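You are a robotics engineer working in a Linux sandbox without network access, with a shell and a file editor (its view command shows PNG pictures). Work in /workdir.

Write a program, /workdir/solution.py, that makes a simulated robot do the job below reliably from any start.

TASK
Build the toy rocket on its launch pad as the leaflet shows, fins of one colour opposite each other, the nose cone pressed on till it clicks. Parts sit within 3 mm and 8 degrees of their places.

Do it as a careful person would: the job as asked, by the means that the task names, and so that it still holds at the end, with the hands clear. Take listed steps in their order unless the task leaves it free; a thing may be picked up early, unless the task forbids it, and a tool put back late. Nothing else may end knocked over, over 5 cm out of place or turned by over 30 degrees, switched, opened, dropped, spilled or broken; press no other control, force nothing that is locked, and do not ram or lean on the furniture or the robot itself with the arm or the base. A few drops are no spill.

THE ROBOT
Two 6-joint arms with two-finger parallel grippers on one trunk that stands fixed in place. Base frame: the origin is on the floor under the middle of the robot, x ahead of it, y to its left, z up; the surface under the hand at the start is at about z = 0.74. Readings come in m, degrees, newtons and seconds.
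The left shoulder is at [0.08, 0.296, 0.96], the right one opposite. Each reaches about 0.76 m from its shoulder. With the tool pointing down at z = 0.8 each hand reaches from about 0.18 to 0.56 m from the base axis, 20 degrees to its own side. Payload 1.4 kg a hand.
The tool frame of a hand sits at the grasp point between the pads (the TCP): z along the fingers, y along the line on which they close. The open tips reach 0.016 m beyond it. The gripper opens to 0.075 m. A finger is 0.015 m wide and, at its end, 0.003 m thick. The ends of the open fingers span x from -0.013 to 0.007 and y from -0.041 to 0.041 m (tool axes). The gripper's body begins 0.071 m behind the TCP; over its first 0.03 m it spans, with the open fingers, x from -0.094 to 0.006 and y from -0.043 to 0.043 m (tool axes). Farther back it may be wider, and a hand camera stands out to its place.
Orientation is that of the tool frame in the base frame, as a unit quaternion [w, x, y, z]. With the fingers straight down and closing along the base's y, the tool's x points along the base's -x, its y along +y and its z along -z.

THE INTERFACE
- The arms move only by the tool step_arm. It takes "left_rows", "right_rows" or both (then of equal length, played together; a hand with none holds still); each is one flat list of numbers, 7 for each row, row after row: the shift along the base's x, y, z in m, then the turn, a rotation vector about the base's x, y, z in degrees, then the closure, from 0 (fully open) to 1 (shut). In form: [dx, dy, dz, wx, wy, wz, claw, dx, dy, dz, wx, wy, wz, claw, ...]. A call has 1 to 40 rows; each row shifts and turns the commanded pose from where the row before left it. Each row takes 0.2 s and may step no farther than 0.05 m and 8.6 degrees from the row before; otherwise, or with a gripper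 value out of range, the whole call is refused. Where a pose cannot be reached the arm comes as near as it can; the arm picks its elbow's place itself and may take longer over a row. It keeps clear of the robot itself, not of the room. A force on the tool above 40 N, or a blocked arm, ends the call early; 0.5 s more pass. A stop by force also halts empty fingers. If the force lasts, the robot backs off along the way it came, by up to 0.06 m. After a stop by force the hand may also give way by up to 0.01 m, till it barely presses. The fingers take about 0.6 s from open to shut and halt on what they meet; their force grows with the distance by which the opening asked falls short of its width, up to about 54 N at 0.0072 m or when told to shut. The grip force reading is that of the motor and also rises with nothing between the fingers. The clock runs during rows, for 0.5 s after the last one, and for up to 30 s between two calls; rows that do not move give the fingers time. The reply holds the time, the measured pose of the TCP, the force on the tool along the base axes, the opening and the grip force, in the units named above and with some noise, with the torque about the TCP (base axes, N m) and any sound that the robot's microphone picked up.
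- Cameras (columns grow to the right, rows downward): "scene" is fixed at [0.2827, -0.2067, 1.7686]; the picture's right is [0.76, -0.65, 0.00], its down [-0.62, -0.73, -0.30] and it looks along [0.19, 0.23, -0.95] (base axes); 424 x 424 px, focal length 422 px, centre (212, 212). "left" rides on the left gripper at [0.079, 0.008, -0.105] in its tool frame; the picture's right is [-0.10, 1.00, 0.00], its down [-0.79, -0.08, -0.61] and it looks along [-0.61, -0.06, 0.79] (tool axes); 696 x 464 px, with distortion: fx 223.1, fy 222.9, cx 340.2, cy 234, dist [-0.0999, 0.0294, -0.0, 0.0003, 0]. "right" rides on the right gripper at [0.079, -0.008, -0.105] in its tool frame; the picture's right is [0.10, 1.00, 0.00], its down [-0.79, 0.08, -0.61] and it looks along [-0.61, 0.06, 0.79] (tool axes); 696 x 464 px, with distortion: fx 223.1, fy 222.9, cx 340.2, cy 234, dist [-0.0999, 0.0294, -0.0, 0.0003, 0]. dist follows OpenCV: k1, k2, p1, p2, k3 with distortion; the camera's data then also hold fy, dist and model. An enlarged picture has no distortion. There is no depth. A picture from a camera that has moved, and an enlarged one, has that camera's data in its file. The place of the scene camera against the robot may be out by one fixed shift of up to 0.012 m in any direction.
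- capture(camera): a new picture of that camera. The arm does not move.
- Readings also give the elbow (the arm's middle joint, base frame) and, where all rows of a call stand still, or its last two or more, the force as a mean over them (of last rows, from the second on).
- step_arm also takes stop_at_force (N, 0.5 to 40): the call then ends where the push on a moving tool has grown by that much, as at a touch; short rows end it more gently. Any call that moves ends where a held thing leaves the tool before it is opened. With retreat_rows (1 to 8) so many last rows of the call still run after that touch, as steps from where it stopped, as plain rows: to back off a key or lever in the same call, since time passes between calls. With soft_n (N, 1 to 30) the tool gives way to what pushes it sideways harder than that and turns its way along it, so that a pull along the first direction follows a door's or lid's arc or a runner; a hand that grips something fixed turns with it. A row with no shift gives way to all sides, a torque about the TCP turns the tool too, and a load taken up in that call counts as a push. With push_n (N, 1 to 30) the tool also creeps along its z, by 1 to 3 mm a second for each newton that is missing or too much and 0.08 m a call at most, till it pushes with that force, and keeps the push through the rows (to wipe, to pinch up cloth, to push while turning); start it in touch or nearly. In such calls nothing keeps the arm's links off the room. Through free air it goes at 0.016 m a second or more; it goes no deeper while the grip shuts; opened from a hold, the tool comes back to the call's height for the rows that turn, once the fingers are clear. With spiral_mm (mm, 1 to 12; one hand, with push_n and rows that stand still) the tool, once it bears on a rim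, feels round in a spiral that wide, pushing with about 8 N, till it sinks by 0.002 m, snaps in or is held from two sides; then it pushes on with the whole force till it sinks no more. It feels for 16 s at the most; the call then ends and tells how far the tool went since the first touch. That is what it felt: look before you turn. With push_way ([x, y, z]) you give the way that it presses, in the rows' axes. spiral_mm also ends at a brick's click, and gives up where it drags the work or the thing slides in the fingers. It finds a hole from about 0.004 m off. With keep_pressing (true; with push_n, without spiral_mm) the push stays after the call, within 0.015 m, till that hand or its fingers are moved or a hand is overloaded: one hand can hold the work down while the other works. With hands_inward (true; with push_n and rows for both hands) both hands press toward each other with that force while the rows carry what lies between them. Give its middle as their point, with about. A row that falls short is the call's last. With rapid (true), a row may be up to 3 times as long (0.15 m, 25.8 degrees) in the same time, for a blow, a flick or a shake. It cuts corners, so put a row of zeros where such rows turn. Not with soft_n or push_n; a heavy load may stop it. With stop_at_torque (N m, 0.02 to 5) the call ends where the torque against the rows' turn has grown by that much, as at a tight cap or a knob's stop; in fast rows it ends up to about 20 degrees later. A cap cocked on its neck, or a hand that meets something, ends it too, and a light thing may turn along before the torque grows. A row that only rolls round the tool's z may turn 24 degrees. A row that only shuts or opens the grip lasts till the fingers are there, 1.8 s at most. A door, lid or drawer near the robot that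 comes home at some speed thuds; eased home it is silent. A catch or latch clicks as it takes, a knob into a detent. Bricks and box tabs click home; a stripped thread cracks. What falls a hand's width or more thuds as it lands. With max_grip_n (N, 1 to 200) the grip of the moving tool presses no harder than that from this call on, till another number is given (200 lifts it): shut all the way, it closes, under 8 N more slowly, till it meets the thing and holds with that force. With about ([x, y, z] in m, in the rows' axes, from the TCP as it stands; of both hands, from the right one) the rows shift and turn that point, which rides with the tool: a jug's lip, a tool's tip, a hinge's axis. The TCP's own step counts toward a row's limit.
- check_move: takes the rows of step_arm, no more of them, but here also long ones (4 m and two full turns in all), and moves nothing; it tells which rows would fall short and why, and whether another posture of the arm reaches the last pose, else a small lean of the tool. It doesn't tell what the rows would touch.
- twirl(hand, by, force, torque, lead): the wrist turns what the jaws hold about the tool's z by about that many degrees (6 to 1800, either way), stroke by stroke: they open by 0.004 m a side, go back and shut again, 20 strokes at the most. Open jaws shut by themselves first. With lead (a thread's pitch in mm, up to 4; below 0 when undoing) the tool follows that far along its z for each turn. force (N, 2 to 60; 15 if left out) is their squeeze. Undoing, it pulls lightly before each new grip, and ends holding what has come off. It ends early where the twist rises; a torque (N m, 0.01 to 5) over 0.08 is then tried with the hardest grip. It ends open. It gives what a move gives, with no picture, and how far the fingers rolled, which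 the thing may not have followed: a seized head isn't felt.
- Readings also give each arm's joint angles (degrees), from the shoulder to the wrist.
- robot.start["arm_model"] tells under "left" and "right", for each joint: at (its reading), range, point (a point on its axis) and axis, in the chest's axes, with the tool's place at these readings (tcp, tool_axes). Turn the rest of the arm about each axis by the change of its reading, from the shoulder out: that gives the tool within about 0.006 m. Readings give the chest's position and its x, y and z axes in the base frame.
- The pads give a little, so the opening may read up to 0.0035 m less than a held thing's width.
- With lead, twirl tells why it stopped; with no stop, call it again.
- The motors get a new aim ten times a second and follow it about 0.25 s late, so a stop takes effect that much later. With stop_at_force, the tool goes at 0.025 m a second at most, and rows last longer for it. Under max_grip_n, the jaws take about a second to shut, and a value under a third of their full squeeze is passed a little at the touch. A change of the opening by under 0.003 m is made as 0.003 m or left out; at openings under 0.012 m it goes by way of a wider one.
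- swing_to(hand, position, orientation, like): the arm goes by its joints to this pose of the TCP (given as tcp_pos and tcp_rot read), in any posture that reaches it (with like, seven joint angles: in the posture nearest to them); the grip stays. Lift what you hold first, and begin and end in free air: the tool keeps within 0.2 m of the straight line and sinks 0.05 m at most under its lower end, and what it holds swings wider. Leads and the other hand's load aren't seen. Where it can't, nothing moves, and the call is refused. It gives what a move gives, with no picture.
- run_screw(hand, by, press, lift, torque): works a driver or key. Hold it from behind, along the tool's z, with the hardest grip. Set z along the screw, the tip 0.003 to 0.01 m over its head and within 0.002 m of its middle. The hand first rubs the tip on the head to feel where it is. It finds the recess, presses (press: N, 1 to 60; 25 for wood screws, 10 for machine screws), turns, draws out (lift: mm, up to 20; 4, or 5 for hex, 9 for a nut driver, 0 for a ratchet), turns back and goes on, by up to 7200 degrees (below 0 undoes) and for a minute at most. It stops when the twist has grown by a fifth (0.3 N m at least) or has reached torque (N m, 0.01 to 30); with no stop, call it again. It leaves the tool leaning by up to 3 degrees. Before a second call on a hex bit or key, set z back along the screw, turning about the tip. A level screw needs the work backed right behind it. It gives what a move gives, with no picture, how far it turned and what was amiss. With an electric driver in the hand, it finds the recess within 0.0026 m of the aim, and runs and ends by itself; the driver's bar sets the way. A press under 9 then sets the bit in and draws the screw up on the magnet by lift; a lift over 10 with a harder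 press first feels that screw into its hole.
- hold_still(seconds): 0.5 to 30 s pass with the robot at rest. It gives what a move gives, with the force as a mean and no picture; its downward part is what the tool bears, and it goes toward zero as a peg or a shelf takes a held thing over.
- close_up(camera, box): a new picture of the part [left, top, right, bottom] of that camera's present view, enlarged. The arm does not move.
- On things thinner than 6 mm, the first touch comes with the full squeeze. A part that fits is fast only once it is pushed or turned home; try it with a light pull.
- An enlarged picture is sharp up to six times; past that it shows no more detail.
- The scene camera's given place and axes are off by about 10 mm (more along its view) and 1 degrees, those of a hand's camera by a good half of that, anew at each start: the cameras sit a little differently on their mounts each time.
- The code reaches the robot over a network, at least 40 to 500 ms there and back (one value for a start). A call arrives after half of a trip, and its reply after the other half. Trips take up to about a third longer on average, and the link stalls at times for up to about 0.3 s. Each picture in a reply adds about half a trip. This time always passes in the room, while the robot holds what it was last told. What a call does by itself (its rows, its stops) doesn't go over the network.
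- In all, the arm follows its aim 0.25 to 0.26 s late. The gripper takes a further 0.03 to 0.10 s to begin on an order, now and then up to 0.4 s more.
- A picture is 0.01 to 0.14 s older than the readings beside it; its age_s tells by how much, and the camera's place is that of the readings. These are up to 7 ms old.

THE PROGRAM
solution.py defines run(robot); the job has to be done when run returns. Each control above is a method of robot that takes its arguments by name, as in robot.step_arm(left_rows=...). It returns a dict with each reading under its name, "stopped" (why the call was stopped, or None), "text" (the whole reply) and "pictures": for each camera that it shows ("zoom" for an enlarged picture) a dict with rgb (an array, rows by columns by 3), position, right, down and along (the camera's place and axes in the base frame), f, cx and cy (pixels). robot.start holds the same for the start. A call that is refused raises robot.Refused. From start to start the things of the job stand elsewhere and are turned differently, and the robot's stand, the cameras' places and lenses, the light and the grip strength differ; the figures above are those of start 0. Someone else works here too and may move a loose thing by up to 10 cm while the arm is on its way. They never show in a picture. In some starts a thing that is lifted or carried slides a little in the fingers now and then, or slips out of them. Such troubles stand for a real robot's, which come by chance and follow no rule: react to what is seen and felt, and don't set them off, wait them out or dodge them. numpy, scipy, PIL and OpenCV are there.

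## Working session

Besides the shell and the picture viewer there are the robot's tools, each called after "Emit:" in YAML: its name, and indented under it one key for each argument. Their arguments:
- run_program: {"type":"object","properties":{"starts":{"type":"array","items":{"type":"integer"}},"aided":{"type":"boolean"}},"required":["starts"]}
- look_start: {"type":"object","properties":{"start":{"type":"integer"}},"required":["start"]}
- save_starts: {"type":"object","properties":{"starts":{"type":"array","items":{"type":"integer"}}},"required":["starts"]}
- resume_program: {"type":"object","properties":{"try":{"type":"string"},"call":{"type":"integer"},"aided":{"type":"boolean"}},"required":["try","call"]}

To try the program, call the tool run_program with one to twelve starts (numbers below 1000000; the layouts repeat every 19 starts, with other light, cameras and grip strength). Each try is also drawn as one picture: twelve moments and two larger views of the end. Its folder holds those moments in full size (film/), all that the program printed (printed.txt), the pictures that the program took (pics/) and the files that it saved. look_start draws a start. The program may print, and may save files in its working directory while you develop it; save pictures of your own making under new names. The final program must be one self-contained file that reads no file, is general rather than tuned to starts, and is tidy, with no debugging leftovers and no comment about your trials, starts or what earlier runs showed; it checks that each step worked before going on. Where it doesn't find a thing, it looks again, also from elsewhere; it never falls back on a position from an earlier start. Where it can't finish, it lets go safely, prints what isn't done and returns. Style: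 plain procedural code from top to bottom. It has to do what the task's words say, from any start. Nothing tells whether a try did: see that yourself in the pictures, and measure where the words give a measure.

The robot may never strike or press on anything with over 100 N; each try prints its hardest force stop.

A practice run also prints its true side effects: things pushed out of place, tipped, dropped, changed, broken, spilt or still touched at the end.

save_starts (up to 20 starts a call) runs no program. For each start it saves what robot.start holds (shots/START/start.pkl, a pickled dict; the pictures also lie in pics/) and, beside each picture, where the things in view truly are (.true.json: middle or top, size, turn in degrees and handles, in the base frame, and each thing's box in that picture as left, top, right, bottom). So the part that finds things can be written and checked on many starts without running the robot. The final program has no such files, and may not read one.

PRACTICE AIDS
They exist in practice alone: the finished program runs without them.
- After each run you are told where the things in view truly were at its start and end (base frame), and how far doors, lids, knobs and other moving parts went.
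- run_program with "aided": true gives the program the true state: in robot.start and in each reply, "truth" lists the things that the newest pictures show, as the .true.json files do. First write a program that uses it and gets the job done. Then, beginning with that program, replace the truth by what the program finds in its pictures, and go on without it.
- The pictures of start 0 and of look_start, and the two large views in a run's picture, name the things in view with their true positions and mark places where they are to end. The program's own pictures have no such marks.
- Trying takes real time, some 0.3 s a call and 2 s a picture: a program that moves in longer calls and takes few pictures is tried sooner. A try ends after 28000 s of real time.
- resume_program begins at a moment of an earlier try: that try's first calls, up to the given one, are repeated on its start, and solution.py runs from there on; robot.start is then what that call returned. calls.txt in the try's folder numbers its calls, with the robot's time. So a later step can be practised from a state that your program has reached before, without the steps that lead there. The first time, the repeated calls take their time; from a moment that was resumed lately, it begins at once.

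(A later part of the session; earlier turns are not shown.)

```bash
cd /workdir/dev && cat p4_look.py p5_survey.py
```

```text
from p3_room import *


# ---------------------------------------------------------------- pictures and calibration

def camera_of(arm, q):
    return tool_pose(arm, q) @ pose(turn(arm["errors"][9:]), arm["errors"][6:9]) @ arm["mount"]


def photograph(arm, point=None, extent=0.14):
    """An enlarged picture of so many metres round the point; without a point, the whole view."""
    lens = arm["lens"]
    full = np.array(lens["rgb"].shape[1::-1])
    middle, half = full / 2, full / 2
    if point is not None:
        p = apply(inv(camera_of(arm, arm["q"])), point)
        xy = p[:2] / max(p[2], 0.02)
        bulge = np.polyval([lens["dist"][1], lens["dist"][0], 1], min(xy @ xy, 3))
        half = half / np.clip(full[1] * size(p) / extent / lens["f"], 1, 6)
        middle = np.clip([lens["cx"], lens["cy"]] + lens["f"] * xy * bulge, half, full - half)
    box = [int(round(x)) for x in (*(middle - half), *(middle + half))]
    picture = arm["robot"].close_up(camera=arm["side"], box=box)["pictures"]["zoom"]
    arm["q"] = solve_chain(arm, camera_pose(picture) @ inv(arm["told_mount"]), arm["q"])
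    return dict(rgb=cv2.GaussianBlur(picture["rgb"].astype(np.float32), (0, 0), 0.8), maps={}, f=picture["f"],
                c=np.array([picture["cx"], picture["cy"]]) - 0.5, arm=arm, q=arm["q"], T=camera_of(arm, arm["q"]))


def find_fingers(arm):
    """Learns from the fingers in its picture how the camera sits on the hand."""
    view = photograph(arm, apply(tool_pose(arm), [0.005, 0, 0.008]), 0.095)
    view["rgb"] *= 40 / max(np.percentile(view["rgb"].max(2), 10), 5)
    view["T"] = arm["told_mount"]
    way = view["T"][:3, 2]
    guesses = [pose(p=way * depth) for depth in np.linspace(-0.021, 0.021, 11)]
    T, score = locate(view, fingers_shape(arm["width"]), guesses, 0.0119, (0.004, 0.15))
    note("fingers", arm["side"], score, T[:3, 3] * 1e3, turn_vector(T[:3, :3]) / DEG)  # DEV
    if score > arm.get("mount_score", 0.4):
        arm["mount"], arm["mount_score"] = inv(T) @ arm["told_mount"], score
    return score > 0.6


def sighting_terms(room, shape, sighting):
    """Where one sighting puts the thing, how that changes with the calibration, and how sure it is."""
    arm, q, seen = sighting
    camera = camera_of(arm, q)
    T = camera @ seen
    centre = apply(T, shape["middle"])
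    tool, J, _ = chain(arm, q + arm["errors"][:6])
    R, zero = tool[:3, :3], np.zeros((3, 3))
    J = np.hstack([J, np.block([[R, zero], [zero, R]])])
    J[:3] += np.cross(J[3:].T, centre - tool[:3, 3]).T
    rates = np.zeros((6, 25))
    first = 12 * (arm is room["arms"][1])
    rates[:, first:first + 12] = J
    way = centre - camera[:3, 3]
    place = 0.0007 ** 2 * np.eye(3) + 0.01 ** 2 * np.outer(way, way)
    slant = (shape["wobble"] * DEG) ** 2 * (np.eye(3) + 1e6 * shape["round"] * np.outer(T[:3, 2], T[:3, 2]))
    return T, rates, np.linalg.inv(np.block([[place, zero], [zero, slant]]))


def calibrate(room):
    """Sets the errors of both arms' joints and cameras, and the board's height, so that all
    sightings of one thing agree and standing things stand level on the board."""
    arms = room["arms"]
    spread = np.array(([2.5 * DEG] * 6 + [0.0005] * 3 + [0.6 * DEG] * 3) * 2 + [0.008])
    for _ in range(4):
        x = np.r_[arms[0]["errors"], arms[1]["errors"], room["floor"] - BOARD]
        H, pull = np.diag(spread ** -2), -x / spread ** 2
        for shape, sightings in room["series"]:
            terms = [sighting_terms(room, shape, s) for s in sightings]
            last = terms[-1][0]
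            if tilt(last) < 12 and shape["stands"]:
                level = pose(turn_onto(last[:3, 2], UP) @ last[:3, :3], [*last[:2, 3], room["floor"]])
                rates = np.zeros((6, 25))
                rates[2, 24] = 1
                terms.append((level, rates, np.diag([0, 0, 0.0005 ** -2, (0.15 * DEG) ** -2, (0.15 * DEG) ** -2, 0])))
            offsets = np.array([np.r_[apply(T, shape["middle"]), np.cross(last[:3, 2], T[:3, 2]) if shape["round"]
                                      else gap(last, T)[3:]] for T, _, _ in terms])
            rates, trust = (np.array([term[k] for term in terms]) for k in (1, 2))
            offsets -= offsets[len(sightings) - 1]
            sure = trust
            for _ in range(3):
                mean = np.linalg.solve(sure.sum(0), np.einsum("nij,nj->i", sure, offsets))
                miss = np.einsum("ni,nij,nj->n", offsets - mean, trust, offsets - mean)
                sure = trust / (1 + miss / room["leeway"])[:, None, None]
            rates = rates - np.linalg.solve(sure.sum(0), (sure @ rates).sum(0))
            H += np.einsum("nia,nij,njb->ab", rates, sure, rates, optimize=True)
            pull -= np.einsum("nia,nij,nj->a", rates, sure, offsets - mean)
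        x += np.linalg.solve(H, pull)
        arms[0]["errors"], arms[1]["errors"], room["floor"] = x[:12], x[12:24], BOARD + x[24]
    for thing in room["things"].values():
        if thing["sightings"]:
            arm, q, seen = thing["sightings"][-1]
            thing["T"] = camera_of(arm, q) @ seen


def nearest_alike(shape, T, other):
    """Of the poses that look like T, the one that is turned most like the other."""
    angle = heading(T[:3, :3].T @ turn_onto(other[:3, 2], T[:3, 2]) @ other[:3, 0])
    return T @ pose(rz(angle - (wrapped(angle, 360 / shape["folds"]) if shape["folds"] else 0)))


def record(room, thing, view, T):
    """Takes note that the view shows the thing at this pose."""
    shape = thing["shape"]
    if thing["sightings"]:
        T = nearest_alike(shape, T, thing["T"])
        way = gap(thing["T"], T)
        if size(way[:3]) > room["stray"] or (not shape["round"] and size(way[3:]) > 15 * DEG):
            note("moved", way[:3] * 1e3, way[3:] / DEG)  # DEV
            thing["sightings"] = []
    if not thing["sightings"]:
        room["series"].append((shape, thing["sightings"]))
    thing["sightings"].append((view["arm"], view["q"], inv(view["T"]) @ T))
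    calibrate(room)
    view["T"] = camera_of(view["arm"], view["q"])


def hiders_of(room, name):
    """The shapes that may hide parts of the named thing."""
    thing = room["things"][name]
    hiders = [(fingers_shape(round(arm["width"], 3)), tool_pose(arm)) for arm in room["arms"]]
    if thing["T"] is not None:
        hiders += [(other["shape"], other["T"]) for other in room["things"].values()
                   if other is not thing and other["T"] is not None and size(other["T"][:3, 3] - thing["T"][:3, 3]) < 0.13]
    return hiders


def middle_of(thing):
    return apply(thing["T"], thing["shape"]["middle"])


def foot_of(shape, T):
    return apply(T, shape["skin"])[:, 2].min()


def spot(room, arm, name, limit=0.011):
    """Looks for the thing where it is thought to be, from where the arm is."""
    thing = room["things"][name]
    view = photograph(arm, middle_of(thing), 2.2 * (thing["shape"]["reach"] + limit))
    T, score = locate(view, thing["shape"], [thing["T"]], limit, (limit, 3), hiders_of(room, name))
    note("spot", name, arm["side"], score, gap(thing["T"], T) / [MM, MM, MM, DEG, DEG, DEG])  # DEV
    if score > GOOD:
        record(room, thing, view, T)
    return score > GOOD


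def resting_poses(room, shape, view, uv):
    """The ways in which the shape may rest with its coloured mark at this pixel."""
    for slant, yaws in shape["rests"]:
        for yaw in yaws:
            T = pose(rz(yaw) @ slant)
            mark = apply(T, shape["mark"])
            yield shifted(T, on_level(view, uv, room["floor"] + mark[2] - foot_of(shape, T)) - mark)


def blobs(room, view, paint):
    """The middle pixels of the patches of this paint that may be parts on the table, nearest first."""
    mask = cv2.dilate((paint_share(view["rgb"], paint) > 0.5).astype(np.uint8), np.ones((5, 5)))
    _, _, boxes, middles = cv2.connectedComponentsWithStats(mask)
    patches = []
    for box, uv in zip(boxes[1:], middles[1:]):
        point = on_level(view, uv, room["floor"] + 0.025)
        width = max(box[2:4] - 4) * apply(inv(view["T"]), point)[2] / view["f"]
        if 0.018 < width < 0.22 and box[4] > 60 and 0.17 < point[0] < 0.72 and abs(point[1]) < 0.65:
            patches.append((point[0], uv))
    return [uv for _, uv in sorted(patches, key=lambda patch: patch[0])]


def on_level(view, uv, height):
    eye, way = view["T"][:3, 3], ray(view, uv)
    return eye + way * (height - eye[2]) / min(way[2], -1e-3)


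def covers(view, thing, uv):
    outline_ = cv2.convexHull(project(view, apply(thing["T"], thing["shape"]["skin"])).astype(np.float32))
    return cv2.pointPolygonTest(outline_, (float(uv[0]), float(uv[1])), True) > -4


def search(room, arm, names):
    """Looks over the arm's whole view for the named things. Gives those that it hasn't found."""
    wide, things, missing = photograph(arm), room["things"], list(names)
    room["wide"].append(wide)
    for paint in dict.fromkeys(things[name]["shape"]["sign"] for name in names):
        patches, zooms = blobs(room, wide, paint), 0
        while patches and zooms < 4:
            wanted = [name for name in missing if things[name]["shape"]["sign"] == paint]
            if not wanted:
                break
            wide["T"] = camera_of(arm, wide["q"])
            known = {name: thing for name, thing in things.items() if thing["T"] is not None}
            uv = patches.pop(np.argmin([sum(covers(wide, thing, uv) * (-1 if name in wanted else 1)
                                            for name, thing in known.items()) for uv in patches]))
            if any(covers(wide, known[name], uv) for name in names if name not in missing):
                continue
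            point = on_level(wide, uv, room["floor"] + 0.025)
            view, fits = photograph(arm, point, 0.035 + 2.2 * max(things[name]["shape"]["reach"] for name in wanted)), []
            zooms += 1
            for name in wanted:
                shape = things[name]["shape"]
                guesses = resting_poses(room, shape, view, project(view, point))
                T, score = locate(view, shape, guesses, 0.04, (0.03, 5), hiders_of(room, name)[:2], keep=4)
                note("search", name, arm["side"], point, score, T[:3, 3], tilt(T), foot_of(shape, T))  # DEV
                if score > GOOD and abs(foot_of(shape, T) - room["floor"]) < room["stray"] + 0.01:
                    fits.append((score, name, T))
            if fits:
                _, name, T = max(fits, key=lambda f: f[0])
                record(room, things[name], view, T)
                missing.remove(name)
    return missing


def viewing_pose(arm, point, yaw, lean, distance, above=22):
    """The tool's pose from which its camera sees the point, so many degrees above the picture's middle."""
    R = hand_turn(yaw, lean)
    way = R @ arm["mount"][:3, :3] @ rx(above) @ UP
    return pose(R, point - distance * way - R @ arm["mount"][:3, 3])


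def look_from(room, arm, point, yaw, lean, distance):
    """Takes the camera to look at the point, from as near to this heading, lean and distance as it can."""
    options = [(abs(dy) / 15 + abs(dl) / 10 + dd / 0.03, viewing_pose(arm, point, yaw + dy, lean + dl, distance + dd))
               for dy in (0, -12, 12, -25, 25, -45, 45) for dl in (0, -8, 8, -16, 16, -28) for dd in (0, 0.02, 0.04, 0.07, 0.11)]
    for cost, T in sorted(options, key=lambda option: option[0]):
        q = posture(arm, T)
        if q is not None and clearance(room, arm, q, load=load_of(room, arm)) > 0.02:
            note("look from", arm["side"], cost)  # DEV
            return travel(room, arm, T)
    raise Trouble("no place to look from")
from p4_look import *


# ---------------------------------------------------------------- finding the parts

def new_room(robot):
    shapes = dict(hub=hub_shape(), holder=holder_shape(), pad=pad_shape(), tube=tube_shape(), cone=cone_shape())
    return dict(arms=[new_arm(robot, "left"), new_arm(robot, "right")], floor=BOARD, far=0.62, series=[], wide=[],
                stray=0.07, leeway=400, things={name: dict(shape=shape, T=None, sightings=[]) for name, shape in shapes.items()})


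def lookouts(arm):
    """Poses from which the hand's camera looks over the table."""
    s = side_of(arm)
    places = [(0.27, 0.17, 1.03, -25, 20), (0.27, 0.36, 1.02, 5, 26), (0.33, 0.16, 0.98, -75, 14), (0.36, 0.12, 1.0, -5, 30),
              (0.24, 0.22, 0.96, -30, 0), (0.4, 0.3, 1.02, -60, 35), (0.3, 0.42, 1.0, 40, 20)]
    return [pose(hand_turn(s * yaw, lean), [x, s * y, z]) for x, y, z, yaw, lean in places]


def survey(room):
    """Finds all parts. Seeing them from several places also calibrates the arms."""
    things = room["things"]
    for arm in sorted(room["arms"], key=lambda arm: -side_of(arm) * tool_pose(arm)[1, 3]):
        travel(room, arm, home_pose(arm))
    for arm in room["arms"]:
        for count, place in enumerate(lookouts(arm)):
            own = ["hub", "holder", "pad"] + ["tube", "cone"] * (arm["side"] == "left")
            wanted = [name for name, thing in things.items() if thing["T"] is None and (name in own) or count < 3 and name in own]
            if not wanted:
                break
            travel(room, arm, place)
            if arm.get("mount_score", 0) < 0.65:
                find_fingers(arm)
            search(room, arm, wanted)
        travel(room, arm, home_pose(arm))
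    room["stray"], room["leeway"] = 0.02, 20
    calibrate(room)
    room["board"] = board_outline(room)
    room["far"] = 0.02 + max(room["board"][:, 0].max(), *(apply(t["T"], t["shape"]["skin"])[:, 0].max() for t in loose_things(room)))
    versus(room)  # DEV
    note("board", room["board"].min(0), room["board"].max(0))  # DEV


def board_outline(room):
    """The corners of the green board."""
    grid = np.stack(np.meshgrid(np.arange(0.1, 0.75, 0.004), np.arange(-0.6, 0.6, 0.004), [room["floor"]]), -1)[:, :, 0]
    votes = 0
    for view in room["wide"]:
        view["T"] = camera_of(view["arm"], view["q"])
        uv = project(view, grid).astype(np.float32)
        votes = votes + cv2.remap(paint_share(view["rgb"], "green").astype(np.float32), uv[..., 0], uv[..., 1], cv2.INTER_LINEAR)
    green = cv2.morphologyEx((votes > 1.2).astype(np.uint8), cv2.MORPH_OPEN, np.ones((5, 5)))
    _, labels, boxes, _ = cv2.connectedComponentsWithStats(green)
    points = grid[labels == 1 + boxes[1:, 4].argmax()][:, :2]
    return cv2.boxPoints(cv2.minAreaRect(points.astype(np.float32)))


def find_fins(room):
    """Looks which fin stands how in each place of the holder."""
    arm, holder = room["arms"][1], room["things"]["holder"]
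    shapes = {paint: fin_shape(paint) for paint in ("yellow", "blue")}
    look_from(room, arm, middle_of(holder) + 0.015 * UP, 45, 10, 0.22)
    view = photograph(arm, middle_of(holder) + 0.015 * UP, 0.15)
    T, score = locate(view, holder["shape"], [holder["T"]], 0.02, (0.01, 2))
    note("holder", score)  # DEV
    slots = [[T @ pose(p=[0, y * MM, 4 * MM]) @ pose(rz(yaw)) @ pose(p=[-22 * MM, 0, 0]) for yaw in (0, 180)] for y in (54, 18, -18, -54)]
    for k, slot in enumerate(slots):
        hiders = [(holder["shape"], T)] + [(shapes["blue"], other[1]) for other in slots if other is not slot]
        fits = [(*locate(view, shape, slot, 0.008, (0.004, 2), hiders), paint) for paint, shape in shapes.items()]
        place, score, paint = max(fits, key=lambda f: f[1])
        note("fin", k, paint, [f[1] for f in fits], (inv(T) @ place)[:3, 3] * 1e3, turn_vector((inv(T) @ place)[:3, :3]) / DEG)  # DEV
        if score > GOOD:
            count = 1 + sum(name.startswith(paint) for name in room["things"])
            room["things"]["%s fin %d" % (paint, count)] = dict(shape=shapes[paint], T=place, sightings=[])
    holder["T"], holder["sightings"] = T, []
```

```bash
cd /workdir/dev && cat p6_grip.py p7_fit.py x3.py dbg.py b.sh build.py v.py
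```

```text
from p5_survey import *


# ---------------------------------------------------------------- taking and putting down

def backed(T, distance):
    return T @ pose(p=[0, 0, -distance])


def strain(room, arm, goal, opening, name, load=None, but=()):
    """How unfit a pose is: infinite if out of reach, and growing as the room round the arm gets tight."""
    q = posture(arm, goal)
    if q is None:
        return np.inf
    floor = foot_of(room["things"][name]["shape"], room["things"][name]["T"]) if load is None else room["floor"]
    free = clearance(room, arm, q, opening, load, [name, *but], min(floor, room["floor"]) - 0.01)
    return 2 * ramp(joint_room(arm, q), 15, 3) + max(0, 0.02 - free) / 0.005 + 20 * (free < 0.003)


def plan_grip(room, name, grips, opening, targets=lambda arm, grip: [None], but=()):
    """Of the grips (cost, arm, tool in the thing's axes), the best one for both taking the thing and
    bringing it to one of its targets."""
    thing, best = room["things"][name], (np.inf,)
    for cost, arm, grip in sorted(grips, key=lambda g: g[0]):
        for back in (0, 0.025, 0.06):
            if cost < best[0]:
                cost += strain(room, arm, backed(thing["T"] @ grip, back), opening, name, but=but) / (1 + (back > 0))
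        for extra, target in targets(arm, grip) if cost < best[0] else ():
            if cost + extra < best[0]:
                total = cost + extra + (0 if target is None else sum(
                    strain(room, arm, shifted(target @ grip, up * UP), opening, name, but=["pad", "hub", "tube"][:3 * (name != "pad")]) / 2
                    for up in (0, 0.025)))
                best = min(best, (total, arm, grip, target), key=lambda b: b[0])
    note("plan", name, best[0], *([best[1]["side"], (thing["T"] @ best[2])[:3, 2]] if len(best) > 1 else []))  # DEV
    return best


def other_arm(room, arm):
    return next(other for other in room["arms"] if other is not arm)


def go_home(room, arm):
    if size(gap(tool_pose(arm), home_pose(arm))[:3]) > 0.03:
        travel(room, arm, home_pose(arm))


def close_on(room, arm, name, grip, opening, force=30):
    """Brings the open fingers round the thing and shuts them."""
    thing = room["things"][name]
    go_home(room, other_arm(room, arm))
    set_jaws(arm, opening)
    travel(room, arm, backed(thing["T"] @ grip, 0.06))
    for back in (0.022, 0):
        before = thing["T"]
        if not spot(room, arm, name):
            raise Trouble("the %s is not where it was" % name)
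        thing["T"] = nearest_alike(thing["shape"], thing["T"], before)
        settle(arm, backed(thing["T"] @ grip, back), 0.002 if back else 0.0012)
    note("at grip", name, gap(tool_pose(arm), thing["T"] @ grip)[:3] * 1e3)  # DEV
    relax(arm)
    set_jaws(arm, 0, force)
    note("width", arm["width"] * 1e3, arm["reply"][arm["side"] + "_finger_force"])  # DEV
    arm["holds"], arm["grip"], thing["sightings"] = name, inv(tool_pose(arm)) @ thing["T"], []


def see_held(room, arm, limit=0.008):
    """Looks how the held thing sits in the fingers."""
    thing, tool = room["things"][arm["holds"]], tool_pose(arm)
    thing["T"] = tool @ arm["grip"]
    view = photograph(arm, middle_of(thing), 2.2 * (thing["shape"]["reach"] + limit))
    T, score = locate(view, thing["shape"], [thing["T"]], limit, (limit, 4), hiders_of(room, arm["holds"]))
    T = nearest_alike(thing["shape"], T, thing["T"])
    note("held", arm["holds"], score, gap(thing["T"], T) / [MM, MM, MM, DEG, DEG, DEG])  # DEV
    if score > 0.4:
        thing["T"], arm["grip"] = T, inv(tool_pose(arm)) @ T
    return score > 0.4


def carry_to(arm, T):
    return T @ inv(arm["grip"])


def let_go(room, arm, opening):
    name, thing = arm["holds"], room["things"][arm["holds"]]
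    arm["lift"] = 0.0
    relax(arm)
    thing["T"], arm["holds"] = tool_pose(arm) @ arm["grip"], None
    set_jaws(arm, opening)
    glide(arm, backed(tool_pose(arm), 0.05), free=False)


def upright(point, yaw=0):
    return pose(rz(yaw), point)


def top_grips(room, name, height, leans, offset=(0, 0, 0)):
    """Grips across a round, standing thing from above."""
    T = room["things"][name]["T"]
    level = turn_onto(T[:3, 2], UP) @ T[:3, :3]
    return [(abs(aside) / 30 + abs(lean - leans[0]) / 20, arm,
             pose(level.T @ hand_turn(bearing(arm, T[:3, 3]) + aside, lean), [0, 0, height]) @ pose(p=offset))
            for arm in room["arms"] for aside in (0, -20, 20, -40, 40, -65, 65, -90, 90) for lean in leans]


def spun_targets(point, step=15, first=0):
    """For a thing that may stand at this point in several turns: those that suit the arm best."""
    def targets(arm, grip):
        options = []
        for yaw in np.arange(first, first + 360, step):
            R = rz(yaw) @ grip[:3, :3]
            aside = wrapped(heading(R[:, 1]) - 90 - bearing(arm, point))
            options.append((abs(aside) / 40, upright(point, yaw)))
        return sorted(options, key=lambda option: option[0])[:max(2, 240 // step)]
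    return targets


def free_place(room, name, radius, near, wish=0.05):
    """A place on the board for the named thing, near the given one and clear of the others."""
    best, others = (np.inf,), loose_things(room, [name])
    for x in np.arange(0.28, 0.5, 0.01):
        for y in np.arange(-0.2, 0.3, 0.01):
            cost = size(np.array([x, y]) - near)
            if cost < best[0]:
                ball = np.array([[x, y, room["floor"] + z, radius] for z in (0.002, 0.02, 0.04)])
                gaps = np.array([distance_to(thing, ball) for thing in others])
                inside = cv2.pointPolygonTest(room["board"], (x, y), True) - radius
                cost += 1.5 * np.sum((wish - gaps).clip(0)) + 10 * np.sum((0.015 - gaps).clip(0)) + 5 * max(0, 0.003 - inside)
                best = min(best, (cost, x, y))
    note("free place", name, np.array(best))  # DEV
    return np.array([best[1], best[2], room["floor"]])


def move_pad(room):
    pad = room["things"]["pad"]
    site = free_place(room, "pad", 0.056, (0.39, 0.04))
    _, arm, grip, target = plan_grip(room, "pad", top_grips(room, "pad", 0.062, (30, 20, 40, 50)), 0.05, spun_targets(site))
    close_on(room, arm, "pad", grip, 0.05, 200)
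    arm["lift"] = 3.5
    glide(arm, shifted(tool_pose(arm), [0, 0, 0.03]), free=False)
    see_held(room, arm)
    travel(room, arm, carry_to(arm, shifted(target, 0.025 * UP)))
    see_held(room, arm)
    note("over site", gap(tool_pose(arm) @ arm["grip"], target) / [MM, MM, MM, DEG, DEG, DEG])  # DEV
    glide(arm, carry_to(arm, shifted(target, -0.004 * UP)), 0.005, free=False)
    note("on site", gap(tool_pose(arm) @ arm["grip"], target) / [MM, MM, MM, DEG, DEG, DEG])  # DEV
    let_go(room, arm, 0.05)
    spot(room, arm, "pad")
from p6_grip import *


# ---------------------------------------------------------------- fitting one part to another

def sight_joint(room, arm, base, joint, extent, helper=None):
    """Sees the held part and the part that it goes on in the same pictures, so that their offset is exact."""
    thing, seat, views = room["things"][arm["holds"]], room["things"][base], []
    thing["T"] = tool_pose(arm) @ arm["grip"]
    guess = inv(seat["T"]) @ thing["T"]
    for eye in filter(None, (helper, arm)):
        view = photograph(eye, apply(seat["T"], joint), extent)
        T, score = locate(view, seat["shape"], [seat["T"]], 0.006, (0.004, 1), hiders_of(room, base))
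        note("  seat", base, eye["side"], score, gap(seat["T"], nearest_alike(seat["shape"], T, seat["T"])) / [MM, MM, MM, DEG, DEG, DEG])  # DEV
        if score > 0.4:
            record(room, seat, view, T)
            views.append((view, inv(seat["T"]) @ view["T"]))
    for view, relative in views:
        view["T"] = seat["T"] @ relative
    views = [view for view, _ in views]
    T, score = fit(views, thing["shape"], tool_pose(arm) @ arm["grip"], (0.003, 1.5), hiders=hiders_of(room, arm["holds"]))
    for view in views: shown(view, thing["shape"], T, score, hiders_of(room, arm["holds"]))  # DEV
    T = nearest_alike(thing["shape"], T, thing["T"])
    note("  part", score, gap(tool_pose(arm) @ arm["grip"], T) / [MM, MM, MM, DEG, DEG, DEG])  # DEV
    thing["T"], arm["grip"] = T, inv(tool_pose(arm)) @ T


def slot_way(room):
    return bearing(room["arms"][1], room["things"]["pad"]["T"][:3, 3]) + 180


def mount_hub(room):
    hub, pad = room["things"]["hub"], room["things"]["pad"]
    grips = [(abs(wrapped(heading(hub["T"][:3, 0]) + yaw - bearing(arm, hub["T"][:3, 3]))) / 50 + abs(lean - 25) / 20, arm,
              pose(hand_turn(yaw, lean), [0, 0, 0.04])) for arm in room["arms"] for yaw in (0, 90, 180, 270) for lean in (25, 15, 35, 5)]
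    top = apply(pad["T"], [0, 0, 0.085])
    _, arm, grip, target = plan_grip(room, "hub", grips, 0.07, spun_targets(top, 90, slot_way(room)))
    close_on(room, arm, "hub", grip, 0.07)
    glide(arm, shifted(tool_pose(arm), [0, 0, 0.04]), free=False)
    see_held(room, arm)
    yaw = heading(target[:3, 0])
    travel(room, arm, carry_to(arm, shifted(target, 0.02 * UP)))
    sight_joint(room, arm, "pad", [0, 0, 0.07], 0.19)
    top = apply(pad["T"], [0, 0, 0.085])
    settle(arm, carry_to(arm, upright(top + 0.004 * UP, yaw)), 0.001)
    for depth in (0.01, 0.03, 0.072):
        goal = upright(top - depth * UP, yaw)
        glide(arm, carry_to(arm, goal), 0.005, free=False)
        note("hub down", depth, gap(tool_pose(arm) @ arm["grip"], goal) / [MM, MM, MM, DEG, DEG, DEG], arm["reply"][arm["side"] + "_ft_force"])  # DEV
    let_go(room, arm, 0.07)
    spot(room, arm, "hub")
    note("hub on pad", (inv(pad["T"]) @ hub["T"])[:3, 3] * 1e3)  # DEV


def facing_slot(room):
    """A fin's pose, fully home in the slot that faces the right arm."""
    T = room["things"]["hub"]["T"]
    T = nearest_alike(room["things"]["hub"]["shape"], T, pose(rz(slot_way(room))))
    return T @ pose(p=[0.01643, 0, 0.00353])


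def bring_fin(room, name):
    helper, arm = room["arms"]
    close_on(room, arm, name, pose(hand_turn(180, 35), [0.024, 0, 0.03]), 0.022)
    glide(arm, shifted(tool_pose(arm), [0, 0, 0.03]), 0.006, free=False)
    see_held(room, arm)
    travel(room, arm, carry_to(arm, facing_slot(room) @ pose(p=[0, 0, 0.046 + 0.012])))
    set_jaws(helper, 0.02)
    look_from(room, helper, apply(facing_slot(room), [0, 0, 0.046]), slot_way(room) + 90, 45, 0.24)
    sight_joint(room, arm, "hub", inv(room["things"]["hub"]["T"])[:3] @ facing_slot(room) @ [0, 0, 0.046, 1], 0.11, helper)
def off(room,arm):
    g=inv(facing_slot(room))@tool_pose(arm)@arm['grip']
    return np.r_[g[:3,3]*1e3-[0,0,46.2],turn_vector(g[:3,:3])/DEG].round(2)
def run(robot):
    room=new_room(robot);survey(room);move_pad(room);mount_hub(room);find_fins(room);versus(room)
    helper,arm=room['arms']
    bring_fin(room,'yellow fin 1');note('off',off(room,arm))
    J=lambda:sight_joint(room, arm, "hub", inv(room["things"]["hub"]["T"])[:3] @ facing_slot(room) @ [0, 0, 0.046, 1], 0.11, helper)
    for k in range(2):
        settle(arm,carry_to(arm,facing_slot(room) @ pose(p=[0, 0, 0.046 + 0.004])),0.0008);note('off',off(room,arm));J();note('seen',off(room,arm))
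    r=robot.step_arm(right_rows=[0,0,0,0,0,0,1.0]*3,push_n=10,spiral_mm=3,push_way=[0,0,-1]);take_reading(arm,r);note('off',off(room,arm),r['clock'],r['right_ft_force'])
    arm['aim']=arm['q'];photograph(helper,tool_pose(arm)[:3,3],.14);photograph(arm,tool_pose(arm)[:3,3],.14);versus(room)
import pickle, time, os, traceback
np.set_printoptions(precision=3,suppress=True,linewidth=220)
DBG=dict(n=0,calls=0,truth={},t0=time.time(),views=[],room=None,clock=0)
def note(*a):
    with open('out.txt','a') as f: f.write('[%d|%d] '%(DBG['calls'],DBG['n'])+' '.join(('%.3g'%x if isinstance(x,float) else str(np.round(x,3 if np.abs(x).max()<1.2 else 1)) if isinstance(x,np.ndarray) and x.size else str(x)) for x in a)+'\n')
class Spy:
    Refused=None
    def __init__(s,r):
        s.r=r;s.start=r.start;s.Refused=r.Refused;s.take(r.start)
    def take(s,r):
        for t in r.get('truth') or []:
            DBG['truth'].setdefault(t['name'],[]).append((DBG['calls'],t))
    def __getattr__(s,k):
        def f(**kw):
            r=getattr(s.r,k)(**kw);DBG['calls']+=1;s.take(r)
            extra=[l for l in r['text'].split('\n') if not l.startswith(('left_','right_','clock','chest')) and 'times; it has' not in l]
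            if extra or r.get('stopped'):note('  >>',k,{a:b for a,b in kw.items() if 'rows' not in a},r.get('stopped'),extra)
            if k=='close_up':DBG['pic']=r['pictures']['zoom']
            return r
        return f
def _draw(v,m,T,img,hiders=(),col=None):
    e=seen_edges(v,m,T,hiders)
    if len(e['points']):
        uv,n=in_picture(v,e,T)
        for (x,y),p,r in zip(uv.clip(-99,999),e['paints'],e['rim']): cv2.circle(img,(int(x*16),int(y*16)),14,col or ((255,255,255) if p else (255,0,255) if r else (0,255,255)),-1,cv2.LINE_AA,4)
_photograph=photograph
def photograph(arm,*a,**k):
    v=_photograph(arm,*a,**k);DBG['n']+=1;v['n']=DBG['n'];v['raw']=DBG['pic']['rgb'];v['drawn']=v['raw'].copy()
    os.makedirs('v',exist_ok=True);cv2.imwrite('v/%03d.jpg'%v['n'],v['raw'][...,::-1],[1,92])
    DBG['views'].append(dict(n=v['n'],call=DBG['calls'],side=arm['side'],f=v['f'],c=v['c'],T=v['T'],q=v['q'],tool=tool_pose(arm),width=arm['width'],fits=[]))
    return v
def shown(v,shape,T,score,hiders=()):
    _draw(v,shape,T,v['drawn'],hiders);v['k']=v.get('k',0)+1
    cv2.putText(v['drawn'],'%d %s %.2f'%(v['n'],shape['sign'],score),(5,24*v['k']),0,.75,(255,255,0),2)
    cv2.imwrite('v/%03d.jpg'%v['n'],v['drawn'][...,::-1],[1,92])
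    DBG['views'][v['n']-1]['fits'].append((shape['sign'],shape['reach'],v['T'].copy(),T,score))
_locate=locate
def locate(view,shape,guesses,limit,spread,hiders=(),**k):
    T,s=_locate(view,shape,guesses,limit,spread,hiders,**k);shown(view,shape,T,s,hiders);return T,s
_play=play
def play(arm,aims,**k):
    r=_play(arm,aims,**k);h=arm['side']
    DBG.setdefault('plays',[]).append(dict(call=DBG['calls'],side=h,aim=arm['aim'].copy(),q=arm['q'].copy(),w=np.r_[r.get(h+'_mean force',r[h+'_ft_force']),r[h+'_wrist_torque']],J=chain(arm,arm['q'])[1],holds=arm['holds'],clock=r['clock']))
    return r
NAMES={'pad':'launch pad','hub':'fin hub','tube':'rocket body tube','cone':'nose cone','holder':'fin holder'}
def versus(room):
    for n,t in room['things'].items():
        if t['T'] is None: note('   ',n,'not found');continue
        L=DBG['truth'].get(NAMES.get(n,n.split()[0]+' rocket fin'))
        c=middle_of(t)
        if not L: note('   ',n,c,tilt(t['T']));continue
        tr=min((x for k,x in L if k==L[-1][0]),key=lambda x:size(c-x['centre']))
        note('   ',n,c,'err',(c-tr['centre'])*1e3,'tilt',tilt(t['T']),tr['tilt'],'yaw',heading(t['T'][:3,0]),tr['yaw'],'n',len(t['sightings']))
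    for a in room['arms']:note('   ',a['side'],a['errors'][:6]/DEG,a['errors'][6:9]*1e3,a['errors'][9:]/DEG,'slack',a['slack'].ravel()/DEG)
    note('    floor',room['floor']*1e3-700,'far',room['far'],'cpu',time.process_time())
_run=run
def run(robot):
    try:_run(Spy(robot))
    except Exception:note(traceback.format_exc());print(traceback.format_exc()[-600:])
    pickle.dump(dict(views=DBG['views'],truth=DBG['truth'],plays=DBG.get('plays')),open('dbg.pkl','wb'));note('END',time.time()-DBG['t0'],time.process_time())
cd /workdir/dev && python3 build.py p0_base.py p1_vision.py p2_arm.py p3_room.py p4_look.py p5_survey.py "$@" dbg.py && python3 -c "
import sys;sys.path.insert(0,'/workdir');import solution" && rm -rf /workdir/__pycache__
import sys,re
final='--final' in sys.argv
out=[]
for f in [a for a in sys.argv[1:] if not a.startswith('--')]:
    s=open('/workdir/dev/'+f).read()
    s=re.sub(r'^from (p\d_\w+|dbg) import \*\n','',s,flags=re.M)
    if final: s=''.join(l for l in s.splitlines(True) if not l.rstrip().endswith('# DEV'))
    out.append(s.strip('\n')+'\n')
open('/workdir/solution.py','w').write('\n\n'.join(out))
import sys,glob,cv2
sys.path.insert(0,'/workdir/dev')
from mont import sheet
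d=glob.glob('/workdir/runs/%s*'%sys.argv[1])[0];F=sorted(glob.glob(d+'/v/*.jpg'));N=[]
for a in sys.argv[4:]:
    if ':' in a:
        i,j=a.split(':');i=int(i);N+=F[i-(i>0):(int(j) if j else None)]
    else:N.append(F[int(a)-(int(a)>0)])
sheet([cv2.imread(f)[...,::-1] for f in N],int(sys.argv[2]),scale=float(sys.argv[3]))
```

```bash
cd /workdir && ls runs; grep -v "joints allow\|head pan" runs/010_start9/out.txt | tail -60 | cut -c1-260; ls runs/010_start9; cat dev/mont.py
```

```text
002_start0
003_start0
004_start0
005_start0
006_start0
007_start0
007_start17
007_start6
007_start9
008_start0
008_start9
009_start0
009_start13
009_start2
009_start9
010_start0
010_start2
010_start9
[96|49] hub down 0.072 [-0.1  0.7 -1.3 -0.3  0.2  0. ] [1.6, 0.0, 1.1]
[100|50] spot hub left 0.361 [ 0.8  2.5 -2.4  0.4  0.6  1.9]
[100|50] hub on pad [ 0.9  0.2 14.6]
[100|50] look from right 1.33
[100|50] travel right [ 0.342 -0.096  0.914] routes [21.3] 17
[102|51] holder 0.508
[102|51] fin 0 yellow [np.float64(0.9843935160187693), np.float64(0.08456483828778957)] [25.1 57.6  1.4] [  0.8  -2.  179.7]
[102|51] fin 1 blue [np.float64(0.08324333018162583), np.float64(0.8633302449209606)] [24.9 20.3  1.8] [  0.8  -1.4 179.6]
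[102|51] fin 2 yellow [np.float64(0.9791704417466959), np.float64(0.08946563990336297)] [ 25.1 -16.5   2.4] [  0.3  -1.  179.9]
[102|51] fin 3 blue [np.float64(0.096580062666159), np.float64(0.7126914685417683)] [ 24.7 -52.8   3.8] [  -0.2    1.8 -179.5]
[102|51]     hub [0.408 0.079 0.796] err [-1.1  3.9  0.4] tilt 0.304 0 yaw 47.9 93 n 0
[102|51]     holder [ 0.352 -0.092  0.752] err [-4.7  8.9 -3.7] tilt 1.16 0 yaw 0.139 -90 n 0
[102|51]     pad [0.407 0.079 0.792] err [-1.8  4.2  0.6] tilt 0.422 0 yaw -15.5 60 n 2
[102|51]     tube [0.405 0.5   0.76 ] err [-8.1  9.4 -1.1] tilt 89.8 90 yaw 177 -3 n 1
[102|51]     cone [0.374 0.244 0.768] err [-8.2 11.3 -0.5] tilt 104 103 yaw 33.9 -55 n 2
[102|51]     yellow fin 1 [ 0.355 -0.035  0.77 ] err [-3.9 12.1 -5.4] tilt 1.48 0 yaw 180 180 n 0
[102|51]     blue fin 1 [ 0.355 -0.072  0.77 ] err [-4.1 11.  -5.1] tilt 1.18 0 yaw 180 180 n 0
[102|51]     yellow fin 2 [ 0.355 -0.109  0.77 ] err [-3.9 10.2 -4.6] tilt 1.18 0 yaw -180 180 n 0
[102|51]     blue fin 2 [ 0.355 -0.146  0.772] err [-4.3  9.4 -3.4] tilt 1.63 0 yaw -179 180 n 0
[102|51]     left [-0.2 -0.7  1.3 -0.3  1.6 -4.8] [ 0.982 -0.049 -0.427] [0.047 0.324 0.329] slack [-0.4 -1.1 -1.2 -0.8 -0.7 -0.6  0.4  1.1  0.6  0.9  0.5  0.6]
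[102|51]     right [-0.3  0.8 -0.4  1.3 -2.4 -0.2] [ 0.148 -0.031 -0.028] [0.545 0.563 0.023] slack [-0.516 -0.804 -1.144 -0.975 -0.716 -0.521  0.411  0.999  1.001  0.767  0.538  0.482]
[102|51]     floor 47.9 far 0.555 cpu 15.6
[102|51] travel left [0.29 0.36 1.02] routes [16.4] 14.4
[104|51] travel right [ 0.318 -0.036  0.826] routes [16.7] 13.4
[106|52] spot yellow fin 1 right 0.801 [-0.8 -0.9  5.2 -0.6  1.5  0.1]
[108|53] spot yellow fin 1 right 0.791 [-0.4 -2.2 -0.8 -0.1  1.2 -0.1]
[109|53] at grip yellow fin 1 [-0.072 -0.041 -0.23 ]
[111|53] width 3.4 30.1
[113|54] held yellow fin 1 0.773 [-0.398  0.534  0.84  -0.546 -0.545  0.655]
[113|54] travel right [0.381 0.049 0.855] routes [2.6] 2.06
[115|54] look from left 1.33
[115|54] travel left [0.311 0.139 0.927] routes [31.1] 20
[117|55]   seat hub left 0.329 [-3.8 -0.7 -3.6 -0.5  0.6  0. ]
[118|56]   seat hub right 0.419 [-8.   4.9  2.   0.3  0.5  0. ]
[118|56]   part 0.651 [-0.468 -0.559  0.85   0.507 -0.492  0.066]
[118|56] off [-0.8 10.  12.3  0.4  0.   0.1]
[124|56] off [ 1.4  0.6  1.8  0.1 -0.3 -0. ]
[125|57]   seat hub left 0.161 [ 0.9 -5.2  2.7 -0.2  0.1 -0.1]
[126|58]   seat hub right 0.607 [ 4.4 10.4 -3.  -0.2 -0.6  0.1]
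[126|58]   part 0.678 [-0.189 -0.065 -0.096 -0.158  0.118  0.143]
[126|58] seen [12.7  4.9  4.3 -0.5 -0.7  0. ]
[132|58] off [ 6.   2.1  3.1  0.2 -1.3 -0.2]
[133|59]   seat hub left 0.164 [-6.3 -5.9  6.  -0.7  0.5  0.3]
[134|60]   seat hub right 0.566 [-0.202  0.167 -0.761 -0.127 -0.24   0.19 ]
[134|60]   part 0.662 [-0.202 -0.172  0.05  -0.137  0.116  0.117]
[134|60] seen [ 7.   2.7  3.4 -0.1 -1.5 -0.3]
[135|60] off [ 4.5  2.2  3.5 -0.4  1.8 -0.2] 232 [-4.4, -6.8, 8.1]
[137|62]     hub [0.408 0.101 0.781] err [ -3.1  22.9 -14.9] tilt 0.485 0 yaw 49.1 93 n 3
[137|62]     holder [ 0.352 -0.092  0.752] err [-4.7  7.9 -3.7] tilt 1.16 0 yaw 0.139 -90 n 0
[137|62]     pad [0.409 0.083 0.792] err [-1.7  5.7  0.9] tilt 0.453 0 yaw -15 60 n 2
[137|62]     tube [0.403 0.504 0.76 ] err [-10.3  12.6  -1. ] tilt 89.8 90 yaw 178 -3 n 1
[137|62]     cone [0.374 0.247 0.769] err [-8.3 14.3 -0.4] tilt 104 103 yaw 34.4 -55 n 2
[137|62]     yellow fin 1 [0.38  0.065 0.825] err [-6.8 16.4 -9.5] tilt 1.42 4 yaw -131 -132 n 0
[137|62]     blue fin 1 [ 0.355 -0.072  0.77 ] err [-4.1 10.  -5.1] tilt 1.18 0 yaw 180 -180 n 0
[137|62]     yellow fin 2 [ 0.355 -0.109  0.77 ] err [-3.9  9.2 -4.6] tilt 1.18 0 yaw -180 -180 n 0
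[137|62]     blue fin 2 [ 0.355 -0.146  0.772] err [-4.3  8.4 -3.4] tilt 1.63 0 yaw -179 -180 n 0
[137|62]     left [-0.7 -0.7  1.2 -0.3  1.6 -4.9] [ 1.008 -0.044 -0.417] [0.122 0.353 0.327] slack [-0.351 -0.879 -1.138 -0.88  -0.636 -0.545  0.368  1.065  0.675  0.912  0.537  0.578]
[137|62]     right [-0.1  3.6 -2.4  1.6 -2.7 -0.5] [ 0.217 -0.04  -0.069] [ 0.69  -0.087  0.017] slack [-0.499 -0.916 -1.098 -0.974 -0.694 -0.348  0.472  1.15   1.023  0.767  0.549  0.549]
[137|62]     floor 48.3 far 0.555 cpu 17.3
[137|62] END 267 17.3
calls.txt
dbg.pkl
film
film.png
out.txt
pics
printed.txt
solution.py
v
import sys,pickle,glob,cv2,numpy as np,re
def load(run):
    return pickle.load(open(glob.glob(f'/workdir/runs/{run}*/log.pkl')[0],'rb'))
def sheet(ims,cols,out='/workdir/dev/a.png',scale=1):
    ims=[cv2.resize(i,None,fx=scale,fy=scale,interpolation=cv2.INTER_AREA if scale<1 else cv2.INTER_CUBIC) for i in ims]
    H=max(i.shape[0] for i in ims);W=max(i.shape[1] for i in ims);rows=-(-len(ims)//cols)
    sh=np.zeros((H*rows,W*cols,3),np.uint8)
    for k,i in enumerate(ims): sh[k//cols*H:k//cols*H+i.shape[0],k%cols*W:k%cols*W+i.shape[1]]=i
    cv2.imwrite(out,sh[...,::-1])
if __name__=='__main__':
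    L=load(sys.argv[1]);ims=[]
    for d in L:
        if re.fullmatch(sys.argv[2],d['tag']):
            for p in d['pictures'].values():
                im=p['rgb'].copy();cv2.putText(im,d['tag'],(5,20),0,0.6,(255,255,0),1);ims.append(im)
    sheet(ims,int(sys.argv[3]),'/workdir/dev/'+(sys.argv[5] if len(sys.argv)>5 else 'a')+'.png',float(sys.argv[4]))
```

```bash
cd /workdir && python3 dev/v.py 010_start9 3 0.75 -12:
```

```text
(no output)
```

View /workdir/dev/a.png

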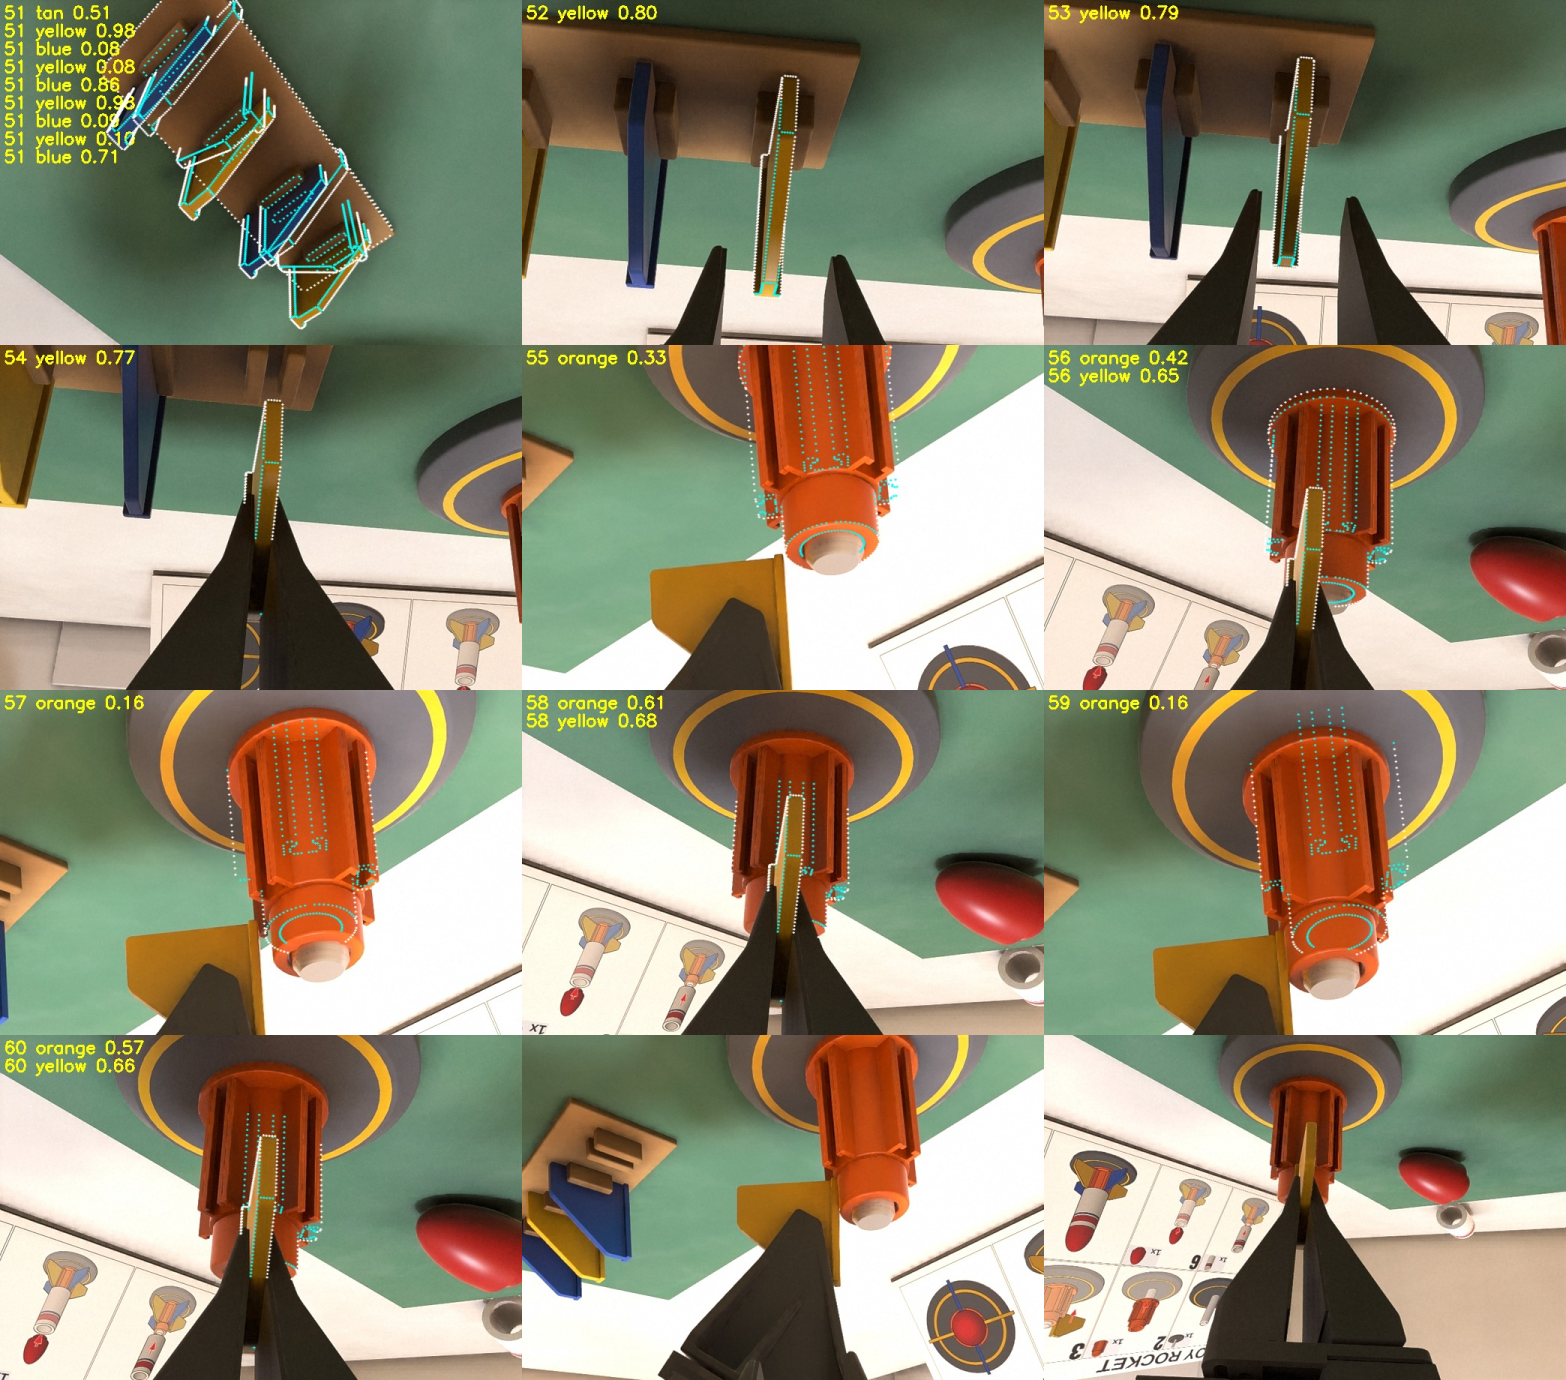

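```bash
cd /workdir && grep -v "joints allow\|head pan" runs/010_start9/out.txt | grep -n "hub" | cut -c1-220 | head -30; python3 dev/v.py 010_start9 4 0.6 43:50
```

```text
5:[6|3] search hub left [0.267 0.123 0.773] 0.845 [0.267 0.122 0.751] 3.4 0.75
11:[12|8] search hub left [0.288 0.152 0.772] 0.548 [0.289 0.152 0.747] 1.28 0.746
22:[23|18] search hub left [0.263 0.144 0.775] 0.923 [0.264 0.145 0.756] 0.524 0.756
32:[32|25] search hub right [0.288 0.138 0.782] 0.972 [0.291 0.143 0.749] 2.64 0.748
35:[36|28] search hub right [0.373 0.178 0.779] 0.0148 [0.389 0.169 0.772] 0.315 0.772
36:[37|29] search hub right [0.631 0.247 0.779] 0.153 [0.638 0.23  0.772] 0.613 0.772
37:[38|30] search hub right [0.654 0.055 0.779] 0.13 [0.646 0.038 0.727] 2.1 0.726
38:[39|31] search hub right [ 0.335 -0.103  0.779] 0.147 [ 0.327 -0.121  0.728] 2.42 0.727
46:[48|39] search hub right [0.268 0.146 0.779] 0.837 [0.261 0.147 0.752] 0.602 0.752
50:[50|40]     hub [0.264 0.146 0.787] err [-8.8  5.8  4.7] tilt 0.354 0 yaw 4.28 32 n 1
72:[69|45] plan hub 1.25 left [ 0.032 -0.418 -0.908]
74:[72|46] spot hub left 0.615 [ 0.071  0.078 -0.737 -0.767  0.411 -0.416]
75:[76|47] spot hub left 0.611 [-1.4 -1.2  1.2  0.2  0.1  0.5]
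76:[81|47] at grip hub [ 0.012 -0.137  0.16 ]
78:[85|48] held hub 0.598 [-1.   0.6  0.9 -0.  -0.1 -1.7]
82:[94|49] hub down 0.01 [ 0.043 -0.44  -0.443 -0.377 -0.03  -0.125] [0.1, 0.2, 0.1]
83:[95|49] hub down 0.03 [-1.164 -0.978 -1.105 -0.043  0.116 -0.034] [-0.2, -0.5, 1.1]
84:[96|49] hub down 0.072 [-0.1  0.7 -1.3 -0.3  0.2  0. ] [1.6, 0.0, 1.1]
85:[100|50] spot hub left 0.361 [ 0.8  2.5 -2.4  0.4  0.6  1.9]
86:[100|50] hub on pad [ 0.9  0.2 14.6]
94:[102|51]     hub [0.408 0.079 0.796] err [-1.1  3.9  0.4] tilt 0.304 0 yaw 47.9 93 n 0
116:[117|55]   seat hub left 0.329 [-3.8 -0.7 -3.6 -0.5  0.6  0. ]
117:[118|56]   seat hub right 0.419 [-8.   4.9  2.   0.3  0.5  0. ]
121:[125|57]   seat hub left 0.161 [ 0.9 -5.2  2.7 -0.2  0.1 -0.1]
122:[126|58]   seat hub right 0.607 [ 4.4 10.4 -3.  -0.2 -0.6  0.1]
126:[133|59]   seat hub left 0.164 [-6.3 -5.9  6.  -0.7  0.5  0.3]
127:[134|60]   seat hub right 0.566 [-0.202  0.167 -0.761 -0.127 -0.24   0.19 ]
131:[137|62]     hub [0.408 0.101 0.781] err [ -3.1  22.9 -14.9] tilt 0.485 0 yaw 49.1 93 n 3
```

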